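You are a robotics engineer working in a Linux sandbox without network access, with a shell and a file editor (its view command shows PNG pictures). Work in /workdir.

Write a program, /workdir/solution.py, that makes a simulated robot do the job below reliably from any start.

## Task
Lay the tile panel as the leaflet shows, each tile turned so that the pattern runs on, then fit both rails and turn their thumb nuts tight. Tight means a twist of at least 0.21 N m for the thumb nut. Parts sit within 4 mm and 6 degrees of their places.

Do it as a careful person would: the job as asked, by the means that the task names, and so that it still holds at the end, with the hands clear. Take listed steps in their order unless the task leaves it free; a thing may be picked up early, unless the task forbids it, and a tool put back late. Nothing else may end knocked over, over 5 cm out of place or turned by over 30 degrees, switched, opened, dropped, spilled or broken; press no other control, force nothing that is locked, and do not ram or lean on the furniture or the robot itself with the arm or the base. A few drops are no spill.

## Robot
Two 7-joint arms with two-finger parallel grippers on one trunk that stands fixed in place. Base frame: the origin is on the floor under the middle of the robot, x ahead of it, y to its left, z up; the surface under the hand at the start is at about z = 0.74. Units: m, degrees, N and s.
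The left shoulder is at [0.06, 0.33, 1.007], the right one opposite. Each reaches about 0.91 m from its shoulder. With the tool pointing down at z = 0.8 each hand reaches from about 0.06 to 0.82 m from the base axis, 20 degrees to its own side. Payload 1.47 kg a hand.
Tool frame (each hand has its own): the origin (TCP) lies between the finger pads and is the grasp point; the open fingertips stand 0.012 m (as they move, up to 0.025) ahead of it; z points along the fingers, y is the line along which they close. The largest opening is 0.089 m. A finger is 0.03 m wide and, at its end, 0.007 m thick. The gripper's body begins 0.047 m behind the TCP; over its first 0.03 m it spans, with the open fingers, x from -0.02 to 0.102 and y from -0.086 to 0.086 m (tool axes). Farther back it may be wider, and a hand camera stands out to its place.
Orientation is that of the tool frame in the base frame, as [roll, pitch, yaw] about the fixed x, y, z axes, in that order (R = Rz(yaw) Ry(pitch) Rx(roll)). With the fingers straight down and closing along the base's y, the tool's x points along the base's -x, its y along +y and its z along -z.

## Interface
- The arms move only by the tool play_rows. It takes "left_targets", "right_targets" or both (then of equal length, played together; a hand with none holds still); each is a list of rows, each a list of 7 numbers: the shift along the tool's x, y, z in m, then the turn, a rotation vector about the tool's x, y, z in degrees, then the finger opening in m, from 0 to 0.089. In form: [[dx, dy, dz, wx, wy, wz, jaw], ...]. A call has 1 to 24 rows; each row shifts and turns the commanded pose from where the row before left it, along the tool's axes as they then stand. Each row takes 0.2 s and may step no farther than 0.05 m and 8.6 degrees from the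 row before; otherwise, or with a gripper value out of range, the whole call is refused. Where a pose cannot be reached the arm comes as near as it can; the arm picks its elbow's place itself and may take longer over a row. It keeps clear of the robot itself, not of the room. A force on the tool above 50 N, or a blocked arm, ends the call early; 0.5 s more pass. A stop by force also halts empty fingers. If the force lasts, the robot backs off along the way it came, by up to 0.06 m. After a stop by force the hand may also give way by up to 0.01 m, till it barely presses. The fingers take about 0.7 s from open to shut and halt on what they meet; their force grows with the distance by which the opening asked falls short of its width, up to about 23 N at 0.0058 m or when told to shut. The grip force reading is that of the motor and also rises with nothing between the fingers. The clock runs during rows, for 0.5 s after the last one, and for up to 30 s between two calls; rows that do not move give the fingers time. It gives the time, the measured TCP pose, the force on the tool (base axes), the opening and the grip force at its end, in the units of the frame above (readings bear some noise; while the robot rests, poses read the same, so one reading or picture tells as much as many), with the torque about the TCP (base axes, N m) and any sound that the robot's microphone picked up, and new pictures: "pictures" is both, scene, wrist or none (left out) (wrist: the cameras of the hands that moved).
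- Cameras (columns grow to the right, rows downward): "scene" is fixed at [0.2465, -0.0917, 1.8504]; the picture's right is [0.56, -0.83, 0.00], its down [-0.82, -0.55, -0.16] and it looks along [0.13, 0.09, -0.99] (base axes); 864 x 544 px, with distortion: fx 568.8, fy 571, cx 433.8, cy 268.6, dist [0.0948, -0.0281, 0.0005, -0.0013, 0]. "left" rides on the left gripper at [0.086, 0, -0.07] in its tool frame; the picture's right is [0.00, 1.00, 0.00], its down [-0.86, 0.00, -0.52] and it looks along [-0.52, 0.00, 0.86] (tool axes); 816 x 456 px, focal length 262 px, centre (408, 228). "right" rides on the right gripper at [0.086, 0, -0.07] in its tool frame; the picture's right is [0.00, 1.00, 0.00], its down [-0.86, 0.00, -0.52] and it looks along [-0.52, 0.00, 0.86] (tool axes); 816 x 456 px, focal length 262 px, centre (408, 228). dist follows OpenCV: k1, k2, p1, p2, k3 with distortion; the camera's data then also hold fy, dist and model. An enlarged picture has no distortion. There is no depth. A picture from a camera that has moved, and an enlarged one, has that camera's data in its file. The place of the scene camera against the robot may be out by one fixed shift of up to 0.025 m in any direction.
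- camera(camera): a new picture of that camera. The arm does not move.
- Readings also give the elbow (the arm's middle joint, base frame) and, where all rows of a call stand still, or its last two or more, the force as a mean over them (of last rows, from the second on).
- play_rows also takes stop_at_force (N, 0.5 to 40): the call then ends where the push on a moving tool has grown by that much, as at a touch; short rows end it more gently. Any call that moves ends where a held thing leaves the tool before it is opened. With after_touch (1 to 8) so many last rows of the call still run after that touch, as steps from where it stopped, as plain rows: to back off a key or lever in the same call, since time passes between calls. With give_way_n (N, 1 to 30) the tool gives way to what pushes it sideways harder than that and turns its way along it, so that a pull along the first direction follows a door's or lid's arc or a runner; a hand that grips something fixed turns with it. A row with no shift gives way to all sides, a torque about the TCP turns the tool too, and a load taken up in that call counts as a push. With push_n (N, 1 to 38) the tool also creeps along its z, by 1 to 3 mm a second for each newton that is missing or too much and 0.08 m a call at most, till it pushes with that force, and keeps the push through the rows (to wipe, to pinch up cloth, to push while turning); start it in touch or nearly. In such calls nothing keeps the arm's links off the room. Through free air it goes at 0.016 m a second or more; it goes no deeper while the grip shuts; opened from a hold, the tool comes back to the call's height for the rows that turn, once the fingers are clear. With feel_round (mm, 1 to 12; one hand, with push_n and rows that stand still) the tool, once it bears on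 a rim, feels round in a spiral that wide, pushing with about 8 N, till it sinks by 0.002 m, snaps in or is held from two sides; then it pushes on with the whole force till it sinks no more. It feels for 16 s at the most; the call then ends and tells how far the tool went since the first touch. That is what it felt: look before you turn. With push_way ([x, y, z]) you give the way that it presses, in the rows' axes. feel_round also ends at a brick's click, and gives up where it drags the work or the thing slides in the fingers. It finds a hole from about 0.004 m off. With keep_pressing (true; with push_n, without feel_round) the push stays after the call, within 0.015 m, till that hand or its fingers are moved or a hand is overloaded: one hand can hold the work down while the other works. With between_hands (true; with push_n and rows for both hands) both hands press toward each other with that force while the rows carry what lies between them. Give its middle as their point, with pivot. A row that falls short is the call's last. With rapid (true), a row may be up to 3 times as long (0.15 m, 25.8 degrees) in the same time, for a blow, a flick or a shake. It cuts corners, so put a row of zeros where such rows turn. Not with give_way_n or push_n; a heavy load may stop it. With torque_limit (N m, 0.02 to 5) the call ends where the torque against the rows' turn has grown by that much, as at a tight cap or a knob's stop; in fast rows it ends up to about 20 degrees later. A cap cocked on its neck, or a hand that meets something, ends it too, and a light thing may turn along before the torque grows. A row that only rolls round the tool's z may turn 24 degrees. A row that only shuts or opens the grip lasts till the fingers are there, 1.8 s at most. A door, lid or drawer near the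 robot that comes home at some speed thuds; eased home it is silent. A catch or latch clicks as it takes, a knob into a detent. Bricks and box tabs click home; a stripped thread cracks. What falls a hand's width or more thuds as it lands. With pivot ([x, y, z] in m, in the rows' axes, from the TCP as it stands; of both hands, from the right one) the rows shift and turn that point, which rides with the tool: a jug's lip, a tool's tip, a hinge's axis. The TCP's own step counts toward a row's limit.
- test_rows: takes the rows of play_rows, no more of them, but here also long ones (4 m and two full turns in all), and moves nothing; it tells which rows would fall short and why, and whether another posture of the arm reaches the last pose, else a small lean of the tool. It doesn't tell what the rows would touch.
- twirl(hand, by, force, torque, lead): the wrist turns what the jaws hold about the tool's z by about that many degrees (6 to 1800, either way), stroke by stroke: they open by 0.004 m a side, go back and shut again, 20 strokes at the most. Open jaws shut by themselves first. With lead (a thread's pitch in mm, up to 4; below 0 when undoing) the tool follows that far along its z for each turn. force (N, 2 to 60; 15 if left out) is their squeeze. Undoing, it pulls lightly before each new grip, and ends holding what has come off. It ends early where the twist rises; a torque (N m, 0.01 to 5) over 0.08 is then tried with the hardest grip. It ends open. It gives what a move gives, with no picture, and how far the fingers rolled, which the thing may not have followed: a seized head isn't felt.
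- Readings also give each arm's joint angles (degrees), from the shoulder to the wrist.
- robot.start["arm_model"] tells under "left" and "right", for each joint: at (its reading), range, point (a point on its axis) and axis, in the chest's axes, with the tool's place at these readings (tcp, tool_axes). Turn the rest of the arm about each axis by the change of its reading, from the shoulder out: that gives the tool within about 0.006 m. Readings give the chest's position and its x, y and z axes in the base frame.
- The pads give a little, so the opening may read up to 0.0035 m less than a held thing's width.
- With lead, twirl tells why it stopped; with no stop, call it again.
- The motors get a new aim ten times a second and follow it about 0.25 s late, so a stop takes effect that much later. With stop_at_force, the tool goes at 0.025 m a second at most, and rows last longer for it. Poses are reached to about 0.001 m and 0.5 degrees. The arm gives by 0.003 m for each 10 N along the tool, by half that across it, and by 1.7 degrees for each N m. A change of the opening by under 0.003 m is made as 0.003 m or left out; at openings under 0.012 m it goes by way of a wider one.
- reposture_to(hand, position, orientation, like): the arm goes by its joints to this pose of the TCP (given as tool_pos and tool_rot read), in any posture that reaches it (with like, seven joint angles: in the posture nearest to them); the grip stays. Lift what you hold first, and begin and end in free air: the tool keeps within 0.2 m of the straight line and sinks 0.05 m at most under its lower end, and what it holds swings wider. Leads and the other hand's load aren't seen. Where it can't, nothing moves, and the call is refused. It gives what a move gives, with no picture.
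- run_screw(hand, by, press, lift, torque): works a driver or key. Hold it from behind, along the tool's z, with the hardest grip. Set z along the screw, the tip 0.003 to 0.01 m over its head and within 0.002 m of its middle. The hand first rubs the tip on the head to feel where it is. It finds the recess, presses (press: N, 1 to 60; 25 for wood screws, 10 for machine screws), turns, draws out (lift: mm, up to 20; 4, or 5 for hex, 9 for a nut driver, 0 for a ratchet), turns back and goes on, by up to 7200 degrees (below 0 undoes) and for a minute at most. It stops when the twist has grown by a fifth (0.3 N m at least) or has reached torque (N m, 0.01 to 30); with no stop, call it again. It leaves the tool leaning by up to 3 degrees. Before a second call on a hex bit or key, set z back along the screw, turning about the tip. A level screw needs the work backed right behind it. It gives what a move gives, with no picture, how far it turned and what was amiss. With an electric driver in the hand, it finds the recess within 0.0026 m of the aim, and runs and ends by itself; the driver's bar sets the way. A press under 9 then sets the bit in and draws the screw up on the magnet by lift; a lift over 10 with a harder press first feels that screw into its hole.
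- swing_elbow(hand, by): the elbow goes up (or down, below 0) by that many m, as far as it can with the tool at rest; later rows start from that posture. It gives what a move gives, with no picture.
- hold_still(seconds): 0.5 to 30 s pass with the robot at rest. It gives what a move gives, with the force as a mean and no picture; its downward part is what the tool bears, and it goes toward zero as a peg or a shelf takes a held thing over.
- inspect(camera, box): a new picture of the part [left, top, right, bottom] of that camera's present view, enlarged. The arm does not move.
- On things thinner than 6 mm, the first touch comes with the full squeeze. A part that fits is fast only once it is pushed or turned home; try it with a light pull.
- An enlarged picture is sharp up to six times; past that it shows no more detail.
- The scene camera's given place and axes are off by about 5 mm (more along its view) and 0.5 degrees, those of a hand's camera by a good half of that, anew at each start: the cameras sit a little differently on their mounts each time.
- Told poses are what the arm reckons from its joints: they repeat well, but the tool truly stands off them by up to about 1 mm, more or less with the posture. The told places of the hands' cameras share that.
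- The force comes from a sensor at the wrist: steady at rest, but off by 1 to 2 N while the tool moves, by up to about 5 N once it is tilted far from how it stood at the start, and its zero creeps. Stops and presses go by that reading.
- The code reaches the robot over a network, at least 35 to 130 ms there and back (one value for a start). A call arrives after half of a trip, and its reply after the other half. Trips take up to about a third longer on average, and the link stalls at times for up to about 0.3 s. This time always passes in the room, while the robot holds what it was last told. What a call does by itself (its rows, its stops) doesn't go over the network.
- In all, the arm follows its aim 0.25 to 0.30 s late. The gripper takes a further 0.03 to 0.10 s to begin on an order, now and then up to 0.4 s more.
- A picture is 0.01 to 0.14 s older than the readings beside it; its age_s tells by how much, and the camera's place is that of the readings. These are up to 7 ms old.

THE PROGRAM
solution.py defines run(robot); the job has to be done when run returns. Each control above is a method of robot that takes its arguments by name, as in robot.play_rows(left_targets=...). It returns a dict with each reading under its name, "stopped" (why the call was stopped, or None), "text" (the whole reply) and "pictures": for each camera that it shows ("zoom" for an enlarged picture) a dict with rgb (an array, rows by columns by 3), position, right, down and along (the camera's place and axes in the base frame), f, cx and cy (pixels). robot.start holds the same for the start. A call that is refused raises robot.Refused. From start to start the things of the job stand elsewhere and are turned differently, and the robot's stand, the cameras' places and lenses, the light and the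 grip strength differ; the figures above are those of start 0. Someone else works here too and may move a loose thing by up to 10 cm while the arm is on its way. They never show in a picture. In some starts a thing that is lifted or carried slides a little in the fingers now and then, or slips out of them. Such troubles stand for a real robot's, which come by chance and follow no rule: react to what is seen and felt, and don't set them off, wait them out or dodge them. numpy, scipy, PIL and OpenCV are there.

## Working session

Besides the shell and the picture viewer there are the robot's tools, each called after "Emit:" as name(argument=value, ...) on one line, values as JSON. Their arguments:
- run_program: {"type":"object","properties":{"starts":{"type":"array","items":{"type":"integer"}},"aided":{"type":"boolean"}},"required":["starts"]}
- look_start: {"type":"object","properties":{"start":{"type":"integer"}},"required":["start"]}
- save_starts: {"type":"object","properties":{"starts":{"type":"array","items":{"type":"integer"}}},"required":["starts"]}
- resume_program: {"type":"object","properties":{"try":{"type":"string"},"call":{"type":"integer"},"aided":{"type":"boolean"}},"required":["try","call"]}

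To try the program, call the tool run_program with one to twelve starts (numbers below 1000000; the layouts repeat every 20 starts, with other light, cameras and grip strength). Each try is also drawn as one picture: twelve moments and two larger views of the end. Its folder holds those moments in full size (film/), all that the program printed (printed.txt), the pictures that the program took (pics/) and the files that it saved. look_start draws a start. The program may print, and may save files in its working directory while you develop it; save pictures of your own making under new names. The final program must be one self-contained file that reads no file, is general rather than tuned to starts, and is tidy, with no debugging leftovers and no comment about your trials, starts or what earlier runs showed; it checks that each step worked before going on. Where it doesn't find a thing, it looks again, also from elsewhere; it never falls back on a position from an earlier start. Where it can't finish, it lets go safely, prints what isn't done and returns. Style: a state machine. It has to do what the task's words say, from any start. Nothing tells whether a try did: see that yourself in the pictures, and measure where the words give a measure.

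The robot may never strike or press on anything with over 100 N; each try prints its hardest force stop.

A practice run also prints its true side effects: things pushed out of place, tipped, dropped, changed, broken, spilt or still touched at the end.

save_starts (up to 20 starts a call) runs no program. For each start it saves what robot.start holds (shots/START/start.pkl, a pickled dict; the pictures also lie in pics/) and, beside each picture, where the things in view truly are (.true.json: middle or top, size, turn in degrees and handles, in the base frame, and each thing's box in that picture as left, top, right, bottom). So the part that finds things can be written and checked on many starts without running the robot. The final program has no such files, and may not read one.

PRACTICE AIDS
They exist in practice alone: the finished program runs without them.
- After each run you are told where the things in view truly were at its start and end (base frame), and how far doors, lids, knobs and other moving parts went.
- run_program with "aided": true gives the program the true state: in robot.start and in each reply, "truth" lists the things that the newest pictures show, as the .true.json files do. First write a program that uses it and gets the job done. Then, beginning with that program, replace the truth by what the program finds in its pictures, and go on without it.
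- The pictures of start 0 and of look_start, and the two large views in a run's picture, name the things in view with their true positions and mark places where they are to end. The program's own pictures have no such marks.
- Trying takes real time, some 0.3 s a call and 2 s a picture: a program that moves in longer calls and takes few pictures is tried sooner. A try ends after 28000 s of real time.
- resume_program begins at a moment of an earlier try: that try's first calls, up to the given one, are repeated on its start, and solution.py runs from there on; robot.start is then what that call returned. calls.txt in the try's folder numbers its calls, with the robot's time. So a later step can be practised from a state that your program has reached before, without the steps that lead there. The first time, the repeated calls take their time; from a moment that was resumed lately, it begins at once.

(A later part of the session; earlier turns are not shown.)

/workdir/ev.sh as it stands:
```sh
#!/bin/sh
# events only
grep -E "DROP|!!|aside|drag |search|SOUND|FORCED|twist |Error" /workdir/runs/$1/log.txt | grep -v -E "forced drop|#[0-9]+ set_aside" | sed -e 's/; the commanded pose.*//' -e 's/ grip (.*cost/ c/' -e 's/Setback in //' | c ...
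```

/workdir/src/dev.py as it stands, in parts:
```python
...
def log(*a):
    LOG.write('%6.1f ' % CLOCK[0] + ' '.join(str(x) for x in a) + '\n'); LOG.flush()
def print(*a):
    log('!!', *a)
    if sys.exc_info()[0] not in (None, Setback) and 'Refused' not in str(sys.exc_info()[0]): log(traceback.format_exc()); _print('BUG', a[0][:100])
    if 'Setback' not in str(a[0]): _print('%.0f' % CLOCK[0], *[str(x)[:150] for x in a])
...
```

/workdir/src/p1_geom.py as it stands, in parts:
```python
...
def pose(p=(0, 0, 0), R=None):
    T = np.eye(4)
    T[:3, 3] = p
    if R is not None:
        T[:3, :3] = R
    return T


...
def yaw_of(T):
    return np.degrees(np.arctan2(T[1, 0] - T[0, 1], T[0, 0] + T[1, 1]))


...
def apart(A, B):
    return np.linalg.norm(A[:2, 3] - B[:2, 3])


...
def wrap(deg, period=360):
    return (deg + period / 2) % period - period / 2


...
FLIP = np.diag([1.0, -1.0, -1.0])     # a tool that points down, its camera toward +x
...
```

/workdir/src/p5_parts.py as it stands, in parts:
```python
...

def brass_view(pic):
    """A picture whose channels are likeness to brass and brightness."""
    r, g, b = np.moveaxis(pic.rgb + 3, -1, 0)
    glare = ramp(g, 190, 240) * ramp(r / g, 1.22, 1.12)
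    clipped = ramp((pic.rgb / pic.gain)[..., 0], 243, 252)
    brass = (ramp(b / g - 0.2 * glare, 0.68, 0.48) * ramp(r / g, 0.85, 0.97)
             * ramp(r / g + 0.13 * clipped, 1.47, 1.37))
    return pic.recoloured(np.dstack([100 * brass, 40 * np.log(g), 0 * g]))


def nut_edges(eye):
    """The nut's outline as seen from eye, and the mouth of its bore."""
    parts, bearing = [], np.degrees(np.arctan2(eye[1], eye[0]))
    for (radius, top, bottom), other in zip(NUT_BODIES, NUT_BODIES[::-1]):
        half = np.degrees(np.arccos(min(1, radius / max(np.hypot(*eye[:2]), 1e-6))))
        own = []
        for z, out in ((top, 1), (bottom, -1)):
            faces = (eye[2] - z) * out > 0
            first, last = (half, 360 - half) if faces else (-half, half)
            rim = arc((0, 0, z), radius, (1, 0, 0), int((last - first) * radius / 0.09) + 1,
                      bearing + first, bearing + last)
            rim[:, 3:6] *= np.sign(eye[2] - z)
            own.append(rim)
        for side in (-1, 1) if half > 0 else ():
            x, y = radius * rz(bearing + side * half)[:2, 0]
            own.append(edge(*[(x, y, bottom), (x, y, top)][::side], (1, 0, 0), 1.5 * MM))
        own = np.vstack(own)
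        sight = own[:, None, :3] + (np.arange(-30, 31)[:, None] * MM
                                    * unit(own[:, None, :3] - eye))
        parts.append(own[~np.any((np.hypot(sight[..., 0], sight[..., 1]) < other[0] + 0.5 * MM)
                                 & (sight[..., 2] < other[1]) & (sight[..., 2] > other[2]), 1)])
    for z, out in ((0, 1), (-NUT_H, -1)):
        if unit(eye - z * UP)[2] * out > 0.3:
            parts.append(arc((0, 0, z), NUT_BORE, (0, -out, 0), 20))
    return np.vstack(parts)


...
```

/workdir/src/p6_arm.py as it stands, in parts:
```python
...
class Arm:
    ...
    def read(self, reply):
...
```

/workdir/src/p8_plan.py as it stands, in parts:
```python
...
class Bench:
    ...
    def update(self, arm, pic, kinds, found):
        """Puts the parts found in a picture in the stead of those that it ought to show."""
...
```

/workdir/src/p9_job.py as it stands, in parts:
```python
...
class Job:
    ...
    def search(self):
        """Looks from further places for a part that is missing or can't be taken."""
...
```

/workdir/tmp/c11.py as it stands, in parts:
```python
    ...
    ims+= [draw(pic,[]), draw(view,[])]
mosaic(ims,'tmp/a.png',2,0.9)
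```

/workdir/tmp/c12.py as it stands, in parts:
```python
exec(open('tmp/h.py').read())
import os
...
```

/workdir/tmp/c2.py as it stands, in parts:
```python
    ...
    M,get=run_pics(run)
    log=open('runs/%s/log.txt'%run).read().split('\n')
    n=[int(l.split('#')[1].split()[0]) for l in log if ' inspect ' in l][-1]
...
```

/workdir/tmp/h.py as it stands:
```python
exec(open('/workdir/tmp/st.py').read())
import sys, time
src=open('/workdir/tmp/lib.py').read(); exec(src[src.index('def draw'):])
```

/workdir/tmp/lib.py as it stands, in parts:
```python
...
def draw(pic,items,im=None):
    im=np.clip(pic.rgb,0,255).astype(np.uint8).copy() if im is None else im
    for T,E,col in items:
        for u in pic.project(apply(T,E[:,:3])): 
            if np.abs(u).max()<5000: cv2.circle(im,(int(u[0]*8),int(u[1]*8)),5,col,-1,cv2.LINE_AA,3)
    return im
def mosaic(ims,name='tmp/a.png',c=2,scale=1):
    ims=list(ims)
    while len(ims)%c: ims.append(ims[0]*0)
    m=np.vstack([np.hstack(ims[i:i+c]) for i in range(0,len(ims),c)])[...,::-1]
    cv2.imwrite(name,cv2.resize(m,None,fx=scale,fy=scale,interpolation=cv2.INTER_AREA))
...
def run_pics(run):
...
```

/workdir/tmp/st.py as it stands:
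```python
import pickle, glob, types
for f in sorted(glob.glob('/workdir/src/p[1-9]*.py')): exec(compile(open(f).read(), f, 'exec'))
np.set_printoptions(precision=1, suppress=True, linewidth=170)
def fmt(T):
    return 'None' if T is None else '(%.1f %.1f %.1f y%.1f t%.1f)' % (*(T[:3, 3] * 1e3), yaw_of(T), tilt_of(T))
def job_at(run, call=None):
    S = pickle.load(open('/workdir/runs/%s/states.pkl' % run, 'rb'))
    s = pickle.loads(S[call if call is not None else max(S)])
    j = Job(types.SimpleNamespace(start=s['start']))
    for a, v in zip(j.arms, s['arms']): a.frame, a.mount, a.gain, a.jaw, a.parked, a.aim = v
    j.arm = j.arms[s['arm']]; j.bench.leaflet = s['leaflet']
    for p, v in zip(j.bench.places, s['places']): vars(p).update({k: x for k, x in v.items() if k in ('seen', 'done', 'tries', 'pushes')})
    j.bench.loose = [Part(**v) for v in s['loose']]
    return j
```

Emit:
run_program(starts=[60,61,62,63,64,65,66,67], aided=true)

```text
start 60: the program ran to its end; ended at 1798 s after 992 calls; force stops 0; side effects: none; picture: runs/022_start60/film.png
truly, at the start (base frame, m): little red tile middle [0.491, 0.3, 0.76], turned -70.0 degrees; little blue tile middle [0.618, 0.443, 0.755], turned -122.0 degrees; little blue tile middle [0.414, 0.176, 0.76], turned 161.0 degrees; little red tile middle [0.407, -0.204, 0.76], turned 1.0 degrees; little blue tile middle [0.406, -0.283, 0.76], turned -92.0 degrees; little orange tile middle [0.406, -0.371, 0.76], turned -91.0 degrees; little orange tile middle [0.488, 0.195, 0.76], turned -92.0 degrees; little blue tile middle [0.488, -0.283, 0.76], turned 88.0 degrees; little blue tile middle [0.57, 0.195, 0.76], turned -3.0 degrees; little orange tile middle [0.506, -0.382,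 0.76], turned -179.0 degrees; little orange tile middle [0.562, -0.207, 0.76], turned 126.0 degrees; little blue tile middle [0.498, 0.444, 0.755], turned 114.0 degrees; little red tile middle [0.385, 0.296, 0.76], turned 11.0 degrees; little blue tile middle [0.569, 0.273, 0.76], turned -8.0 degrees; little blue tile middle [0.488, -0.195, 0.76], turned -90.0 degrees; little red tile middle [0.438, -0.442, 0.754], turned -93.0 degrees
truly, at the end (base frame, m): little red tile middle [0.453, 0.076, 0.772], turned 0.0 degrees; little blue tile middle [0.453, -0.024, 0.772], turned 90.0 degrees; little blue tile middle [0.604, 0.027, 0.772], turned -90.0 degrees; little red tile middle [0.604, -0.075, 0.772], turned 180.0 degrees; little blue tile middle [0.604, -0.024, 0.772], turned -90.0 degrees; little orange tile middle [0.554, 0.026, 0.772], turned -90.0 degrees; little orange tile middle [0.504, 0.026, 0.772], turned 0.0 degrees; little blue tile middle [0.554, -0.075, 0.772], turned 180.0 degrees; little blue tile middle [0.503, 0.077, 0.772], turned 0.0 degrees; little orange tile middle [0.554, -0.024, 0.772], turned -180.0 degrees; little orange tile middle [0.504, -0.024, 0.772], turned 90.0 degrees; little blue tile middle [0.504, -0.074, 0.772], turned 180.0 degrees; little red tile middle [0.604, 0.077, 0.772], turned -90.0 degrees; little blue tile middle [0.554, 0.077, 0.772], turned 0.0 degrees; little blue tile middle [0.454, 0.026, 0.772], turned 90.0 degrees; little red tile middle [0.453, -0.076, 0.772], turned 90.0 degrees
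1798 Not done: the right nut; the near nut

start 61: the program ran to its end; ended at 1647 s after 1071 calls; force stops 0; side effects: none; picture: runs/022_start61/film.png
truly, at the start (base frame, m): little red tile middle [0.395, 0.439, 0.76], turned 130.0 degrees; little blue tile middle [0.379, 0.551, 0.748], turned -101.0 degrees; little blue tile middle [0.444, 0.309, 0.76], turned -98.0 degrees; little red tile middle [0.406, -0.095, 0.76], turned 1.0 degrees; little blue tile middle [0.384, -0.227, 0.76], turned 96.0 degrees; little orange tile middle [0.407, -0.334, 0.756], turned -75.0 degrees; little orange tile middle [0.742, 0.36, 0.748], turned -125.0 degrees; little blue tile middle [0.566, -0.341, 0.755], turned -19.0 degrees; little blue tile middle [0.57, 0.295, 0.76], turned -3.0 degrees; little orange tile middle [0.588, -0.213, 0.76], turned 102.0 degrees; little orange tile middle [0.582, -0.1, 0.76], turned 91.0 degrees; little blue tile middle [0.581, 0.395, 0.76], turned 30.0 degrees; little red tile middle [0.351, 0.338, 0.756], turned 176.0 degrees; little blue tile middle [0.481, 0.438, 0.76], turned 156.0 degrees; little blue tile middle [0.496, -0.107, 0.76], turned 52.0 degrees; little red tile middle [0.498, -0.251, 0.76], turned 90.0 degrees
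truly, at the end (base frame, m): little red tile middle [0.604, 0.177, 0.772], turned -90.0 degrees; little blue tile middle [0.604, 0.077, 0.772], turned -90.0 degrees; little blue tile middle [0.604, 0.127, 0.772], turned -90.0 degrees; little red tile middle [0.603, 0.024, 0.772], turned 180.0 degrees; little blue tile middle [0.553, 0.026, 0.772], turned 180.0 degrees; little orange tile middle [0.554, 0.127, 0.772], turned -90.0 degrees; little orange tile middle [0.503, 0.076, 0.772], turned 90.0 degrees; little blue tile middle [0.453, 0.076, 0.772], turned 90.0 degrees; little blue tile middle [0.503, 0.177, 0.772], turned 0.0 degrees; little orange tile middle [0.554, 0.076, 0.772], turned -180.0 degrees; little orange tile middle [0.503, 0.126, 0.772], turned 0.0 degrees; little blue tile middle [0.503, 0.025, 0.772], turned 180.0 degrees; little red tile middle [0.452, 0.026, 0.772], turned 90.0 degrees; little blue tile middle [0.553, 0.177, 0.772], turned 0.0 degrees; little blue tile middle [0.453, 0.127, 0.772], turned 90.0 degrees; little red tile middle [0.452, 0.177, 0.772], turned 0.0 degrees
1647 Not done: the right nut; the near nut

start 62: the program ran to its end; ended at 1420 s after 947 calls; force stops 0; side effects: none; picture: runs/022_start62/film.png
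truly, at the start (base frame, m): little red tile middle [0.361, 0.384, 0.756], turned -31.0 degrees; little blue tile middle [0.488, 0.233, 0.76], turned -178.0 degrees; little blue tile middle [0.37, 0.13, 0.76], turned -144.0 degrees; little red tile middle [0.376, -0.24, 0.76], turned -98.0 degrees; little blue tile middle [0.419, -0.341, 0.76], turned 11.0 degrees; little orange tile middle [0.406, -0.421, 0.76], turned -91.0 degrees; little orange tile middle [0.488, 0.145, 0.76], turned -92.0 degrees; little blue tile middle [0.488, -0.333, 0.76], turned 88.0 degrees; little blue tile middle [0.566, 0.126, 0.76], turned -146.0 degrees; little orange tile middle [0.57, -0.333, 0.76], turned 88.0 degrees; little orange tile middle [0.57, -0.245, 0.76], turned 178.0 degrees; little blue tile middle [0.574, 0.305, 0.76], turned 10.0 degrees; little red tile middle [0.367, 0.284, 0.76], turned 142.0 degrees; little blue tile middle [0.488, 0.397, 0.748], turned -176.0 degrees; little blue tile middle [0.488, -0.245, 0.76], turned -90.0 degrees; little red tile middle [0.558, -0.44, 0.76], turned -51.0 degrees
truly, at the end (base frame, m): little red tile middle [0.453, 0.027, 0.772], turned 0.0 degrees; little blue tile middle [0.503, -0.125, 0.772], turned -180.0 degrees; little blue tile middle [0.553, 0.027, 0.772], turned 0.0 degrees; little red tile middle [0.605, -0.125, 0.772], turned 180.0 degrees; little blue tile middle [0.604, -0.024, 0.772], turned -90.0 degrees; little orange tile middle [0.503, -0.075, 0.772], turned 90.0 degrees; little orange tile middle [0.503, -0.023, 0.772], turned 0.0 degrees; little blue tile middle [0.605, -0.074, 0.772], turned -90.0 degrees; little blue tile middle [0.453, -0.075, 0.772], turned 90.0 degrees; little orange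 tile middle [0.554, -0.024, 0.772], turned -90.0 degrees; little orange tile middle [0.554, -0.074, 0.772], turned -180.0 degrees; little blue tile middle [0.452, -0.024, 0.772], turned 90.0 degrees; little red tile middle [0.604, 0.027, 0.772], turned -89.0 degrees; little blue tile middle [0.503, 0.027, 0.772], turned 0.0 degrees; little blue tile middle [0.554, -0.125, 0.772], turned -180.0 degrees; little red tile middle [0.453, -0.125, 0.772], turned 90.0 degrees
1420 Not done: the near rail; the right nut; the near nut

start 63: the program ran to its end; ended at 1441 s after 873 calls; force stops 0; side effects: none; picture: runs/022_start63/film.png
truly, at the start (base frame, m): little red tile middle [0.401, 0.391, 0.76], turned -109.0 degrees; little blue tile middle [0.401, 0.475, 0.76], turned -163.0 degrees; little blue tile middle [0.323, 0.278, 0.76], turned -168.0 degrees; little red tile middle [0.308, -0.107, 0.76], turned 13.0 degrees; little blue tile middle [0.272, -0.222, 0.76], turned 177.0 degrees; little orange tile middle [0.299, -0.334, 0.756], turned 15.0 degrees; little orange tile middle [0.448, 0.296, 0.76], turned -132.0 degrees; little blue tile middle [0.388, -0.183, 0.76], turned 88.0 degrees; little blue tile middle [0.539, 0.292, 0.76], turned 171.0 degrees; little orange tile middle [0.395, -0.328, 0.758], turned -159.0 degrees; little orange tile middle [0.47, -0.095, 0.76], turned 178.0 degrees; little blue tile middle [0.513, 0.558, 0.748], turned 150.0 degrees; little red tile middle [0.306, 0.383, 0.76], turned 179.0 degrees; little blue tile middle [0.341, 0.554, 0.754], turned -33.0 degrees; little blue tile middle [0.388, -0.095, 0.76], turned -90.0 degrees; little red tile middle [0.621, -0.21, 0.754], turned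 76.0 degrees
truly, at the end (base frame, m): little red tile middle [0.504, 0.025, 0.772], turned -180.0 degrees; little blue tile middle [0.504, 0.076, 0.772], turned -90.0 degrees; little blue tile middle [0.505, 0.126, 0.772], turned -90.0 degrees; little red tile middle [0.353, 0.176, 0.772], turned 0.0 degrees; little blue tile middle [0.354, 0.075, 0.772], turned 90.0 degrees; little orange tile middle [0.454, 0.075, 0.772], turned -180.0 degrees; little orange tile middle [0.454, 0.125, 0.772], turned -90.0 degrees; little blue tile middle [0.454, 0.024, 0.772], turned 180.0 degrees; little blue tile middle [0.403, 0.176, 0.772], turned 0.0 degrees; little orange tile middle [0.404, 0.075, 0.772], turned 90.0 degrees; little orange tile middle [0.404, 0.126, 0.772], turned 0.0 degrees; little blue tile middle [0.353, 0.126, 0.772], turned 90.0 degrees; little red tile middle [0.504, 0.176, 0.772], turned -90.0 degrees; little blue tile middle [0.454, 0.176, 0.772], turned 0.0 degrees; little blue tile middle [0.404, 0.024, 0.772], turned 180.0 degrees; little red tile middle [0.353, 0.024, 0.772], turned 90.0 degrees
1442 Not done: the near nut

start 64: the program ran to its end; ended at 1787 s after 1011 calls; force stops 0; side effects: none; picture: runs/022_start64/film.png
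truly, at the start (base frame, m): little red tile middle [0.343, 0.492, 0.755], turned -59.0 degrees; little blue tile middle [0.45, 0.359, 0.76], turned 5.0 degrees; little blue tile middle [0.37, 0.215, 0.76], turned -5.0 degrees; little red tile middle [0.341, -0.13, 0.76], turned 35.0 degrees; little blue tile middle [0.321, -0.228, 0.76], turned -65.0 degrees; little orange tile middle [0.309, -0.335, 0.759], turned 78.0 degrees; little orange tile middle [0.683, 0.307, 0.748], turned 79.0 degrees; little blue tile middle [0.467, -0.241, 0.76], turned 156.0 degrees; little blue tile middle [0.444, 0.257, 0.76], turned -83.0 degrees; little orange tile middle [0.551, -0.264, 0.76], turned -100.0 degrees; little orange tile middle [0.508, -0.138, 0.76], turned 9.0 degrees; little blue tile middle [0.513, 0.485, 0.756], turned -101.0 degrees; little red tile middle [0.329, 0.328, 0.76], turned -156.0 degrees; little blue tile middle [0.545, 0.359, 0.76], turned 68.0 degrees; little blue tile middle [0.438, -0.145, 0.76], turned -90.0 degrees; little red tile middle [0.438, -0.321, 0.76], turned -93.0 degrees
truly, at the end (base frame, m): little red tile middle [0.402, 0.127, 0.772], turned 0.0 degrees; little blue tile middle [0.453, 0.127, 0.772], turned 0.0 degrees; little blue tile middle [0.554, 0.077, 0.772], turned -90.0 degrees; little red tile middle [0.554, -0.024, 0.772], turned 180.0 degrees; little blue tile middle [0.554, 0.027, 0.772], turned -90.0 degrees; little orange tile middle [0.504, 0.077, 0.772], turned -90.0 degrees; little orange tile middle [0.452, 0.026, 0.772], turned 90.0 degrees; little blue tile middle [0.504, -0.024, 0.772], turned 180.0 degrees; little blue tile middle [0.503, 0.127, 0.772], turned 0.0 degrees; little orange tile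 middle [0.453, 0.077, 0.772], turned 0.0 degrees; little orange tile middle [0.504, 0.027, 0.772], turned -180.0 degrees; little blue tile middle [0.402, 0.026, 0.772], turned 90.0 degrees; little red tile middle [0.554, 0.127, 0.772], turned -90.0 degrees; little blue tile middle [0.402, 0.076, 0.772], turned 90.0 degrees; little blue tile middle [0.453, -0.025, 0.772], turned -180.0 degrees; little red tile middle [0.402, -0.025, 0.772], turned 90.0 degrees
1787 Not done: the near nut

start 65: the program ran to its end; ended at 1851 s after 1010 calls; force stops 0; side effects: none; picture: runs/022_start65/film.png
truly, at the start (base frame, m): little red tile middle [0.516, 0.502, 0.748], turned -73.0 degrees; little blue tile middle [0.379, 0.383, 0.76], turned -148.0 degrees; little blue tile middle [0.406, 0.245, 0.76], turned -3.0 degrees; little red tile middle [0.417, -0.166, 0.76], turned -80.0 degrees; little blue tile middle [0.391, -0.24, 0.76], turned 17.0 degrees; little orange tile middle [0.399, -0.35, 0.76], turned -20.0 degrees; little orange tile middle [0.488, 0.245, 0.76], turned -92.0 degrees; little blue tile middle [0.488, -0.233, 0.76], turned 88.0 degrees; little blue tile middle [0.563, 0.235, 0.76], turned 23.0 degrees; little orange tile middle [0.718, -0.215, 0.755], turned -50.0 degrees; little orange tile middle [0.572, -0.194, 0.76], turned 143.0 degrees; little blue tile middle [0.509, 0.421, 0.76], turned 176.0 degrees; little red tile middle [0.399, 0.503, 0.748], turned -70.0 degrees; little blue tile middle [0.475, 0.322, 0.76], turned 104.0 degrees; little blue tile middle [0.488, -0.145, 0.76], turned -90.0 degrees; little red tile middle [0.509, -0.39, 0.755], turned 30.0 degrees
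truly, at the end (base frame, m): little red tile middle [0.452, 0.127, 0.772], turned 0.0 degrees; little blue tile middle [0.604, 0.077, 0.772], turned -90.0 degrees; little blue tile middle [0.604, 0.026, 0.772], turned -90.0 degrees; little red tile middle [0.452, -0.024, 0.772], turned 90.0 degrees; little blue tile middle [0.553, -0.025, 0.772], turned 180.0 degrees; little orange tile middle [0.554, 0.026, 0.772], turned 180.0 degrees; little orange tile middle [0.554, 0.077, 0.772], turned -90.0 degrees; little blue tile middle [0.503, -0.025, 0.772], turned 180.0 degrees; little blue tile middle [0.452, 0.076, 0.772], turned 90.0 degrees; little orange tile middle [0.503, 0.025, 0.772], turned 90.0 degrees; little orange tile middle [0.503, 0.077, 0.772], turned 0.0 degrees; little blue tile middle [0.503, 0.127, 0.772], turned 0.0 degrees; little red tile middle [0.603, 0.127, 0.772], turned -90.0 degrees; little blue tile middle [0.553, 0.127, 0.772], turned 0.0 degrees; little blue tile middle [0.453, 0.026, 0.772], turned 90.0 degrees; little red tile middle [0.603, -0.025, 0.772], turned 180.0 degrees
1851 Not done: the right nut; the near nut

start 66: the program ran to its end; ended at 1803 s after 900 calls; force stops 0; side effects: none; picture: runs/022_start66/film.png
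truly, at the start (base frame, m): little red tile middle [0.335, 0.414, 0.76], turned -43.0 degrees; little blue tile middle [0.409, 0.459, 0.748], turned -2.0 degrees; little blue tile middle [0.34, 0.177, 0.76], turned 87.0 degrees; little red tile middle [0.346, -0.219, 0.76], turned 43.0 degrees; little blue tile middle [0.334, -0.305, 0.76], turned 155.0 degrees; little orange tile middle [0.324, -0.382, 0.76], turned -8.0 degrees; little orange tile middle [0.438, 0.195, 0.76], turned -92.0 degrees; little blue tile middle [0.438, -0.283, 0.76], turned 88.0 degrees; little blue tile middle [0.554, 0.191, 0.76], turned 87.0 degrees; little orange tile middle [0.523, -0.325, 0.76], turned -37.0 degrees; little orange tile middle [0.539, -0.228, 0.76], turned -158.0 degrees; little blue tile middle [0.53, 0.312, 0.76], turned 1.0 degrees; little red tile middle [0.33, 0.327, 0.76], turned -103.0 degrees; little blue tile middle [0.516, 0.451, 0.748], turned -10.0 degrees; little blue tile middle [0.438, -0.195, 0.76], turned -90.0 degrees; little red tile middle [0.439, -0.427, 0.758], turned 71.0 degrees
truly, at the end (base frame, m): little red tile middle [0.403, 0.076, 0.772], turned 0.0 degrees; little blue tile middle [0.504, 0.077, 0.772], turned 0.0 degrees; little blue tile middle [0.554, 0.027, 0.772], turned -90.0 degrees; little red tile middle [0.554, -0.075, 0.772], turned -180.0 degrees; little blue tile middle [0.554, -0.024, 0.772], turned -90.0 degrees; little orange tile middle [0.504, 0.026, 0.772], turned -90.0 degrees; little orange tile middle [0.504, -0.024, 0.772], turned 180.0 degrees; little blue tile middle [0.504, -0.074, 0.772], turned 180.0 degrees; little blue tile middle [0.404, 0.026, 0.772], turned 90.0 degrees; little orange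 tile middle [0.454, 0.026, 0.772], turned 0.0 degrees; little orange tile middle [0.454, -0.024, 0.772], turned 90.0 degrees; little blue tile middle [0.403, -0.025, 0.772], turned 90.0 degrees; little red tile middle [0.554, 0.077, 0.772], turned -90.0 degrees; little blue tile middle [0.454, 0.077, 0.772], turned 0.0 degrees; little blue tile middle [0.454, -0.075, 0.772], turned 180.0 degrees; little red tile middle [0.403, -0.075, 0.772], turned 90.0 degrees
1803 Not done: the right nut; the near nut

start 67: the program ran to its end; ended at 1485 s after 983 calls; force stops 0; side effects: none; picture: runs/022_start67/film.png
truly, at the start (base frame, m): little red tile middle [0.46, 0.222, 0.76], turned 157.0 degrees; little blue tile middle [0.388, 0.233, 0.76], turned -178.0 degrees; little blue tile middle [0.252, 0.135, 0.757], turned -75.0 degrees; little red tile middle [0.256, -0.231, 0.758], turned -93.0 degrees; little blue tile middle [0.306, -0.333, 0.76], turned -92.0 degrees; little orange tile middle [0.335, -0.404, 0.76], turned 159.0 degrees; little orange tile middle [0.388, 0.145, 0.76], turned -92.0 degrees; little blue tile middle [0.388, -0.333, 0.76], turned 88.0 degrees; little blue tile middle [0.56, 0.155, 0.76], turned 90.0 degrees; little orange tile middle [0.47, -0.333, 0.76], turned 88.0 degrees; little orange tile middle [0.47, -0.245, 0.76], turned 178.0 degrees; little blue tile middle [0.553, 0.251, 0.76], turned 128.0 degrees; little red tile middle [0.306, 0.233, 0.76], turned 179.0 degrees; little blue tile middle [0.388, 0.321, 0.76], turned 88.0 degrees; little blue tile middle [0.385, -0.218, 0.76], turned 97.0 degrees; little red tile middle [0.42, -0.453, 0.76], turned -75.0 degrees
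truly, at the end (base frame, m): little red tile middle [0.353, 0.026, 0.772], turned 0.0 degrees; little blue tile middle [0.403, 0.026, 0.772], turned 0.0 degrees; little blue tile middle [0.404, -0.125, 0.772], turned 180.0 degrees; little red tile middle [0.353, -0.126, 0.772], turned 90.0 degrees; little blue tile middle [0.454, -0.125, 0.772], turned 180.0 degrees; little orange tile middle [0.454, -0.023, 0.772], turned -90.0 degrees; little orange tile middle [0.404, -0.074, 0.772], turned 90.0 degrees; little blue tile middle [0.504, -0.073, 0.772], turned -90.0 degrees; little blue tile middle [0.354, -0.075, 0.772], turned 90.0 degrees; little orange tile middle [0.454, -0.074, 0.772], turned -180.0 degrees; little orange tile middle [0.404, -0.024, 0.772], turned 0.0 degrees; little blue tile middle [0.353, -0.024, 0.772], turned 90.0 degrees; little red tile middle [0.504, 0.027, 0.772], turned -90.0 degrees; little blue tile middle [0.454, 0.027, 0.772], turned 0.0 degrees; little blue tile middle [0.505, -0.023, 0.772], turned -90.0 degrees; little red tile middle [0.505, -0.124, 0.772], turned 180.0 degrees
1485 Not done: the right nut; the near nut
```

```bash
cd /workdir; for s in 60 61 62 63; do echo "=== $s"; ./ev.sh 022_start$s 150 | grep -v "search" | awk '/rail|nut|Not done/{f=1} f' | head -34; done
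```

```text
=== 60
 884.2 DROP rail at (94.3 -234.1 31.5 y67.5 t0.2)
 957.4 DROP rail at (-49.0 67.5 36.3 y96.1 t0.1)
 964.7 plan left rail (479.4 67.8 789.4 y95.9 t0.3) -> aside (488.4 200.5 761.1 y0.0 t0.0) c 9.4 gap None
 980.6 DROP rail at (-42.8 159.3 36.9 y29.6 t0.2)
 999.8 !! grasp: the fingers shut at 0.0 mm
1024.4 DROP rail at (-96.9 38.2 41.7 y75.8 t1.8)
1032.5 plan left rail (427.6 37.9 793.4 y82.1 t3.0) -> aside (488.4 200.5 761.1 y0.0 t0.0) c 9.2 gap None
1143.9 DROP nut at (-74.1 228.8 19.3 y0.1 t8.3)
1164.3 !! examine_nut: no nut is where one seemed to be
1169.7 plan right nut (575.2 -443.9 752.4 y-89.3 t90.8) -> aside (490.6 -279.5 771.7 y0.0 t15.8) c 20.8 gap None
1221.6 !! examine_nut: no nut is where one seemed to be
1276.6 !! examine_nut: no nut is where one seemed to be
1354.7 !! examine_nut: no nut is where one seemed to be
1499.0 !! examine_nut: no nut is where one seemed to be
1537.7 !! examine_nut: no nut is where one seemed to be
1798.3 !! Not done: the right nut; the near nut
=== 61
1157.9 DROP rail at (83.2 -220.7 30.2 y60.2 t0.1)
1283.2 DROP nut at (27.2 170.9 28.4 y0.0 t0.6)
1298.7 !! examine_nut: no nut is where one seemed to be
1319.9 plan right nut (490.6 -339.5 756.4 y-92.5 t55.4) -> aside (489.1 -179.5 771.1 y3.4 t5.4) c 12.9 gap None
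1359.9 !! examine_nut: no nut is where one seemed to be
1391.5 !! examine_nut: no nut is where one seemed to be
1430.2 !! examine_nut: no nut is where one seemed to be
1492.4 !! examine_nut: no nut is where one seemed to be
1518.5 !! examine_nut: no nut is where one seemed to be
1567.6 !! examine_nut: no nut is where one seemed to be
1646.6 !! Not done: the right nut; the near nut
=== 62
1093.3 DROP rail at (9.9 -126.3 42.3 y7.6 t0.2)
1122.4 DROP rail at (25.3 -44.0 37.6 y-133.2 t0.1)
1186.9 plan right rail (537.9 -189.0 770.8 y0.1 t1.6) -> drag (537.9 -201.0 770.8 y0.1 t1.6) c 38.8 gap None
1191.5 !! approach: the part is no longer where it was
1218.8 plan right rail (537.5 -188.6 770.9 y0.2 t0.9) -> drag (537.6 -200.6 770.9 y0.2 t0.9) c 38.2 gap None
1224.1 !! approach: the part is no longer where it was
1302.5 plan right rail (538.1 -188.4 772.6 y0.0 t2.8) -> drag (532.1 -198.8 772.6 y0.0 t2.8) c 37.4 gap None
1311.7 !! approach: the part is no longer where it was
1420.2 !! Not done: the near rail; the right nut; the near nut
=== 63
 836.7 DROP rail at (70.7 -201.9 31.8 y55.1 t0.1)
1135.4    #668 stopped: the twist at the wrist rose to the torque asked for
1145.8 #675 nut_twist right
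1154.9    twist 0.3302189870024189 [0.02, 0.07, 0.06, 0.1, 0.1, -0.03, -0.08, -0.16, -0.24, -0.27, -0.33]
1157.4 plan left nut (238.9 518.7 752.8 y178.1 t89.2) -> aside (387.9 382.6 771.4 y90.0 t14.2) c 20.0 gap None
1169.2 plan left nut (239.5 518.2 751.4 y179.2 t89.2) -> aside (387.9 382.6 771.4 y90.0 t14.2) c 28.3 gap None
1173.3 !! approach: it found no way there; nothing moved
1190.4 plan left nut (239.0 518.6 752.4 y178.3 t89.5) -> aside (387.9 382.7 771.5 y90.0 t14.5) c 29.8 gap None
1233.5 !! examine_nut: no nut is where one seemed to be
1369.4 !! examine_nut: no nut is where one seemed to be
1441.5 !! Not done: the near nut
```

```bash
cd /workdir && python - <<'E'
exec(open('tmp/h.py').read())
ims=[]
for s in range(60,68):
    run='022_start%d'%s
    M,get=run_pics(run)
    ms=[m for m in M if m['frame'] is not None and apart(m['frame'],m['tool'])<0.17 and 300<m['f']<420 and m['tool'][2,3]>0.93]
    m=[m for m in ms if abs(wrap(yaw_of(m['tool']@pose(R=FLIP))))<20][-1]
    im=draw(get(m['n']),[]); cv2.putText(im,'%d #%d'%(s,m['n']),(10,30),0,1,(255,255,255),2); ims.append(im)
mosaic(ims,'tmp/a.png',3,0.62)
E
```

```text
(no output)
```

View /workdir/tmp/a.png

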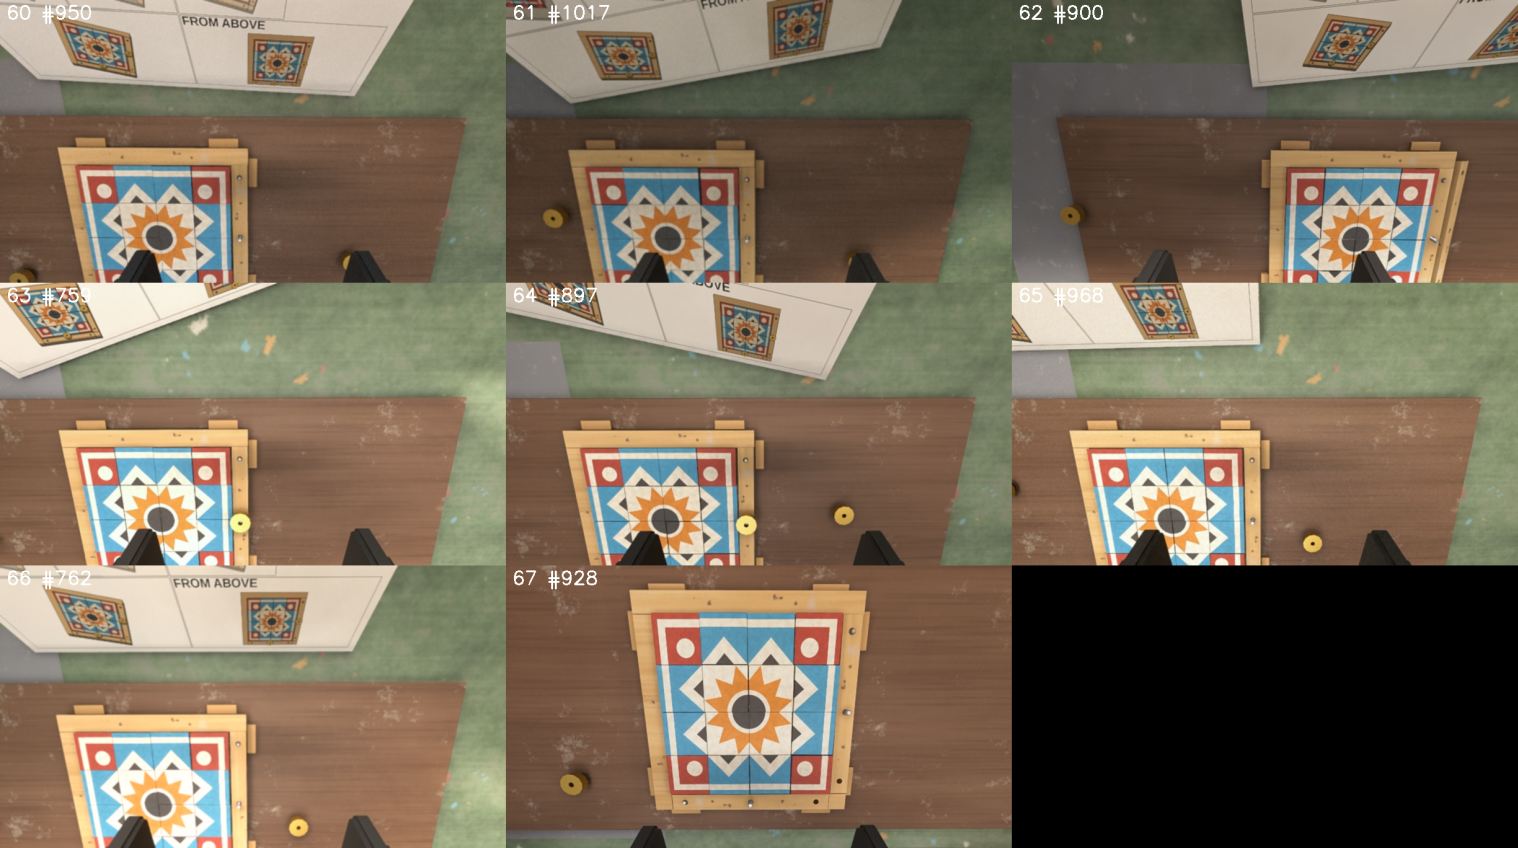

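```bash
cd /workdir && cat > tmp/c13.py <<'E'
exec(open('tmp/h.py').read())
import re
ims=[]
for s in range(60,68):
    run='022_start%d'%s
    M,get=run_pics(run); L=open('runs/%s/log.txt'%run).read().split('\n'); k=0
    for i,l in enumerate(L):
        if 'no nut is where' in l:
            n=int(re.search(r'#(\d+)',L[i-1]).group(1)); ms=[m for m in M if m['n']>n][:2]
            print(run,n,L[i-2][:90],[m['n'] for m in ms])
            if k<2:
                for m in ms:
                    im=draw(get(m['n']),[]); cv2.putText(im,'%d #%d'%(s,m['n']),(10,40),0,1.4,(255,255,255),3); ims.append(im)
            k+=1
mosaic(ims,'tmp/a.png',4,0.45)
E
python tmp/c13.py
```

```text
022_start60 776 1154.2 plan left nut (450.3 231.8 770.1 y0.0 t0.0) -> the right nut grip (0.0 0.0 16.3 y0. [779, 783]
022_start60 810 1211.7 plan right nut (481.7 -274.5 770.3 y0.0 t0.0) -> the right nut grip (0.0 0.0 16.3 y [813, 817]
022_start60 832 1267.9 plan right nut (485.2 -286.3 770.3 y0.0 t0.0) -> the right nut grip (0.0 0.0 16.3 y [835, 839]
022_start60 859 1344.1 plan left nut (453.3 219.6 770.1 y0.0 t0.0) -> the right nut grip (0.0 0.0 16.3 y0. [862, 866]
022_start60 906 1490.0 plan right nut (479.9 -272.5 770.3 y0.0 t0.0) -> the right nut grip (0.0 0.0 16.3 y [909, 913]
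022_start60 923 1527.3 plan left nut (455.5 226.6 770.1 y0.0 t0.0) -> the right nut grip (0.0 0.0 16.3 y60 [926, 930]
022_start61 832 1289.7 plan left nut (554.2 273.0 771.0 y0.0 t0.0) -> the right nut grip (0.0 0.0 16.3 y0. [835, 839]
022_start61 874 1350.5 plan right nut (485.5 -171.8 770.4 y0.0 t0.0) -> the right nut grip (0.0 0.0 16.3 y [877, 881]
022_start61 896 1381.3 plan right nut (487.9 -184.0 770.4 y0.0 t0.0) -> the right nut grip (0.0 0.0 16.3 y [899, 903]
022_start61 923 1419.7 plan left nut (555.5 260.3 771.0 y0.0 t0.0) -> the right nut grip (0.0 0.0 16.3 y0. [926, 930]
022_start61 973 1484.0 plan right nut (481.1 -171.2 770.4 y0.0 t0.0) -> the right nut grip (0.0 0.0 16.3 y [976, 980]
022_start61 990 1508.6 plan left nut (560.5 269.1 771.0 y0.0 t0.0) -> the right nut grip (0.0 0.0 16.3 y60 [993, 997]
022_start61 1017 1555.2 plan left nut (549.3 275.0 770.4 y0.0 t0.0) -> the right nut grip (0.0 0.0 16.3 y12 [1022, 1026]
022_start63 729 1224.8 plan left nut (387.0 376.9 770.1 y0.0 t0.0) -> the near nut grip (0.0 0.0 16.3 y0.0 [732, 736]
022_start63 824 1360.5 plan left nut (392.2 373.1 770.1 y0.0 t0.0) -> the near nut grip (0.0 0.0 16.3 y60. [827, 831]
022_start64 816 1213.3 plan right nut (481.6 -209.5 770.4 y0.0 t0.0) -> the right nut grip (0.0 0.0 16.3 y [819, 823]
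022_start64 875 1461.4 plan right nut (483.9 -205.5 770.4 y0.0 t0.0) -> the near nut grip (0.0 0.0 16.3 y0 [878, 882]
022_start64 937 1537.5 plan right nut (478.0 -193.3 770.4 y0.0 t0.0) -> the near nut grip (0.0 0.0 16.3 y6 [940, 944]
022_start65 790 1537.3 plan right nut (485.7 -157.5 770.4 y0.0 t0.0) -> the right nut grip (0.0 0.0 16.3 y [793, 797]
022_start65 830 1590.3 plan left nut (569.4 300.6 770.3 y0.0 t0.0) -> the right nut grip (0.0 0.0 16.3 y60 [833, 837]
022_start65 870 1640.5 plan right nut (489.0 -145.5 770.4 y0.0 t0.0) -> the right nut grip (0.0 0.0 16.3 y [873, 877]
022_start65 887 1663.8 plan left nut (564.2 288.2 770.3 y0.0 t0.0) -> the right nut grip (0.0 0.0 16.3 y12 [890, 894]
022_start65 929 1715.8 plan left nut (575.1 297.6 770.3 y0.0 t0.0) -> the right nut grip (0.0 0.0 16.3 y0. [932, 936]
022_start65 946 1741.2 plan right nut (489.2 -151.0 770.4 y0.0 t0.0) -> the right nut grip (0.0 0.0 16.3 y [949, 953]
022_start66 718 1407.2 plan right nut (435.1 -206.6 770.3 y0.0 t0.0) -> the right nut grip (0.0 0.0 16.3 y [721, 725]
022_start66 730 1421.2 plan left nut (448.3 290.0 770.3 y0.0 t0.0) -> the right nut grip (0.0 0.0 16.3 y60 [735, 739]
022_start66 797 1505.4 plan left nut (443.4 271.2 770.3 y0.0 t0.0) -> the right nut grip (0.0 0.0 16.3 y12 [800, 804]
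022_start66 824 1547.0 plan right nut (438.4 -200.3 770.3 y0.0 t0.0) -> the right nut grip (0.0 0.0 16.3 y [827, 831]
022_start66 851 1607.0 plan left nut (453.2 279.6 770.3 y0.0 t0.0) -> the right nut grip (0.0 0.0 16.3 y0. [854, 858]
022_start67 793 1201.5 plan right nut (334.3 184.2 770.4 y0.0 t0.0) -> the right nut grip (0.0 0.0 16.3 y0 [798, 802]
022_start67 830 1254.5 plan right nut (498.7 -433.3 771.1 y0.0 t0.0) -> the right nut grip (0.0 0.0 16.3 y [833, 837]
022_start67 842 1269.2 plan right nut (499.8 -420.5 771.1 y0.0 t0.0) -> the right nut grip (0.0 0.0 16.3 y [845, 849]
022_start67 894 1332.9 plan right nut (498.1 -420.7 771.1 y0.0 t0.0) -> the right nut grip (0.0 0.0 16.3 y [897, 901]
022_start67 911 1357.1 plan right nut (340.5 180.8 770.4 y0.0 t0.0) -> the right nut grip (0.0 0.0 16.3 y6 [916, 920]
```

View /workdir/tmp/a.png

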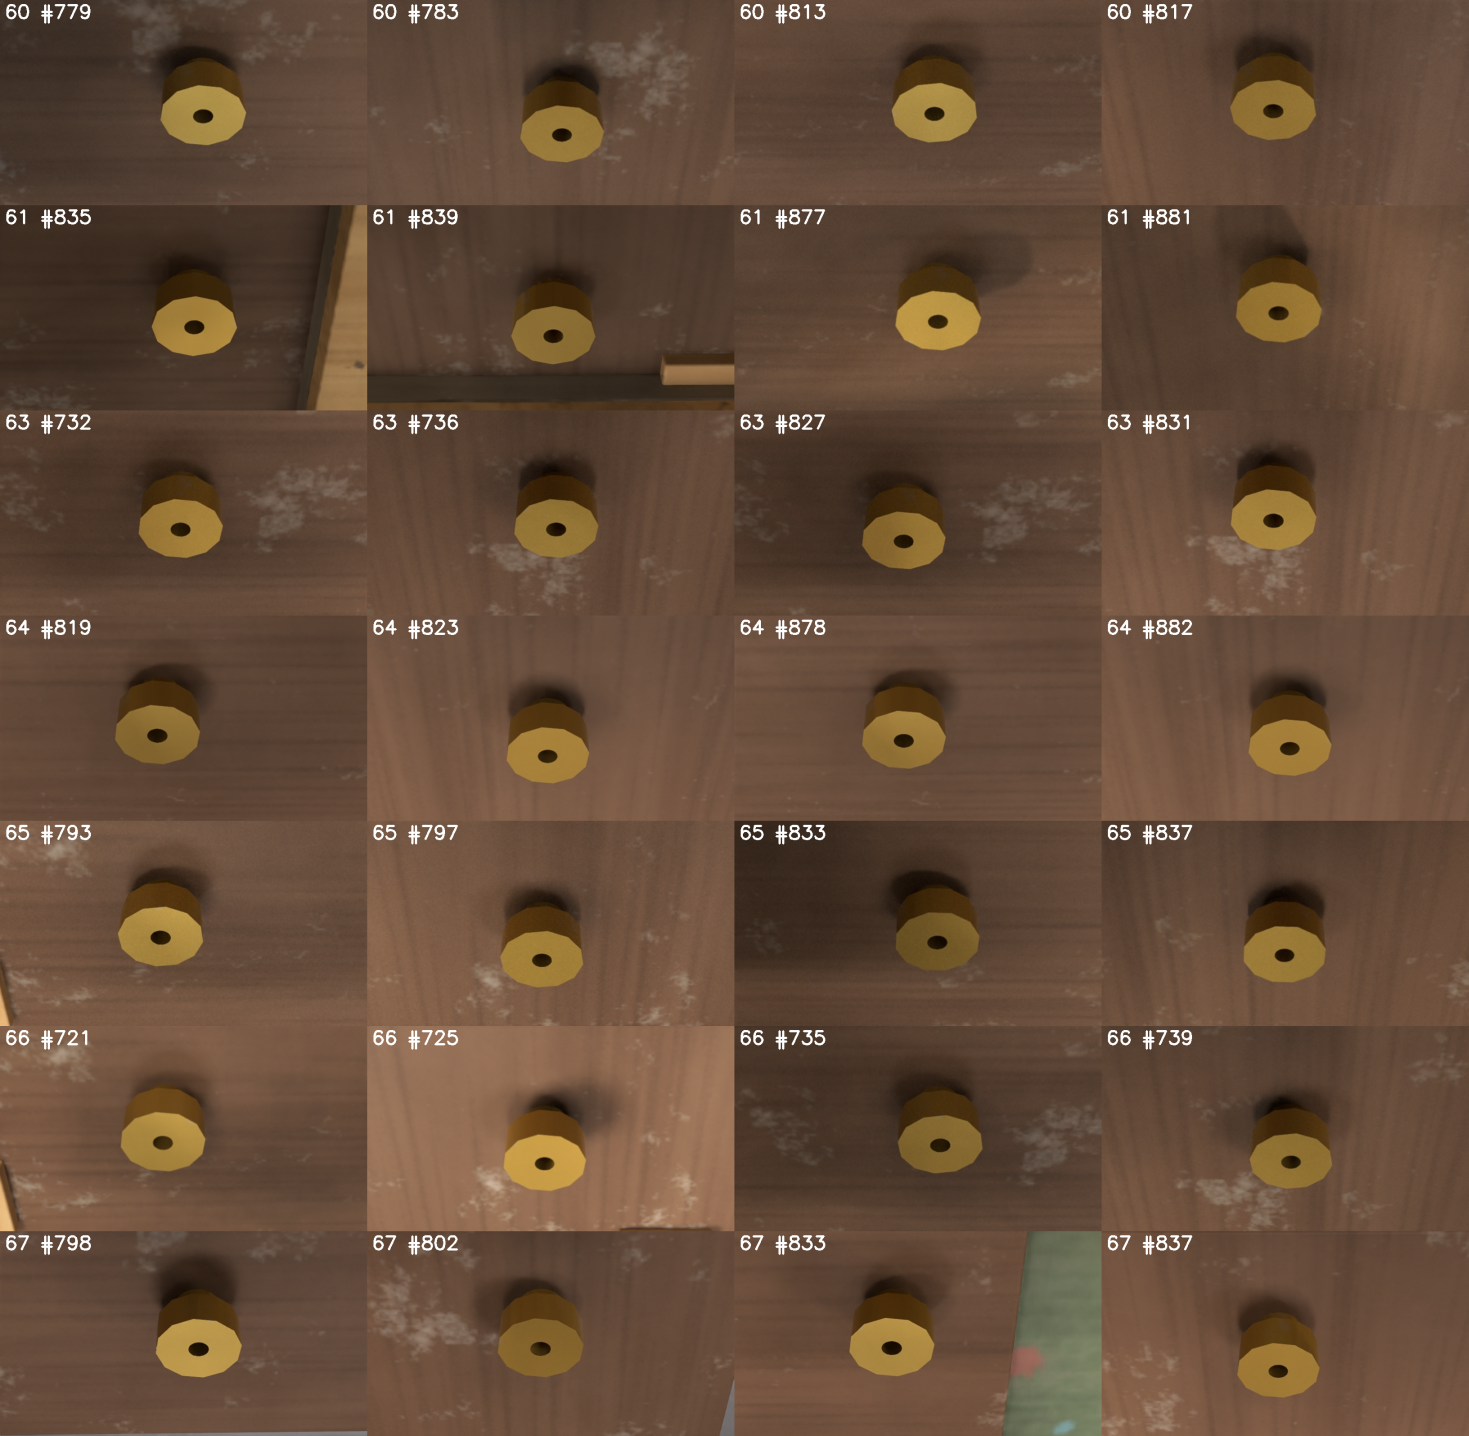

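```bash
cd /workdir && sed -n '/def brass_view/,/^def nut_edges/p' tmp/src_019/p5_parts.py; cat > tmp/c14.py <<'E'
exec(open('tmp/h.py').read())
import re
def old_view(pic):
    G={}; exec('import numpy as np, copy',G); G.update(globals()); s=open('tmp/src_019/p5_parts.py').read(); exec(s[s.index('def brass_view'):s.index('def nut_edges')],G); return G['brass_view'](pic)
ims=[]
for run,n in (('022_start60',779),('022_start61',881),('022_start65',797),('022_start66',725),('022_start67',833)):
    M,get=run_pics(run); p=get(n)
    o=old_view(p).rgb[...,0]; t=brass_view(p).rgb[...,0]
    side=(o>60)&(t<40); c=p.rgb[side]+3
    print(run,side.sum(),c.mean(0),np.percentile(c[:,0]/c[:,1],[5,50,95]).round(2).tolist(),np.percentile(c[:,2]/c[:,1],[5,50,95]).round(2).tolist(),p.gain.round(2).tolist())
    ims+=[draw(p,[]),np.uint8(np.dstack([o,o,o])*2.5),np.uint8(np.dstack([t,t,t])*2.5)]
mosaic(ims,'tmp/a.png',3,0.4)
E
python tmp/c14.py
```

```text
def brass_view(pic):
    """A copy of a picture whose channels are likeness to brass and brightness."""
    r, g, b = np.moveaxis(pic.rgb + 3, -1, 0)
    glare = np.clip((g - 190) / 50, 0, 1) * np.clip((1.22 - r / g) / 0.1, 0, 1)
    brass = (np.clip((0.68 + 0.2 * glare - b / g) / 0.2, 0, 1)
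             * np.clip((r / g - 0.85) / 0.12, 0, 1) * np.clip((1.75 - r / g) / 0.2, 0, 1))
    view = copy.copy(pic)
    view.rgb, view.blurs = np.dstack([100 * brass, 40 * np.log(g), 0 * g]), {}
    return view


def nut_edges(eye):
022_start60 7327 [68.2 46.7 17.2] [1.43, 1.46, 1.51] [0.3, 0.36, 0.46] [1.0399999618530273, 1.0, 1.0499999523162842]
022_start61 9230 [76.  50.7 17.6] [1.44, 1.49, 1.57] [0.28, 0.34, 0.44] [1.0299999713897705, 1.0, 1.0099999904632568]
022_start65 10298 [79.5 51.8 18.4] [1.45, 1.54, 1.6] [0.26, 0.34, 0.5] [0.9800000190734863, 1.0, 1.0499999523162842]
022_start66 9994 [100.6  65.5  24.5] [1.46, 1.55, 1.59] [0.3, 0.35, 0.48] [1.0299999713897705, 1.0, 0.9800000190734863]
022_start67 9291 [75.2 48.2 15.3] [1.47, 1.58, 1.62] [0.24, 0.29, 0.47] [0.9900000095367432, 1.0, 1.090000033378601]
```

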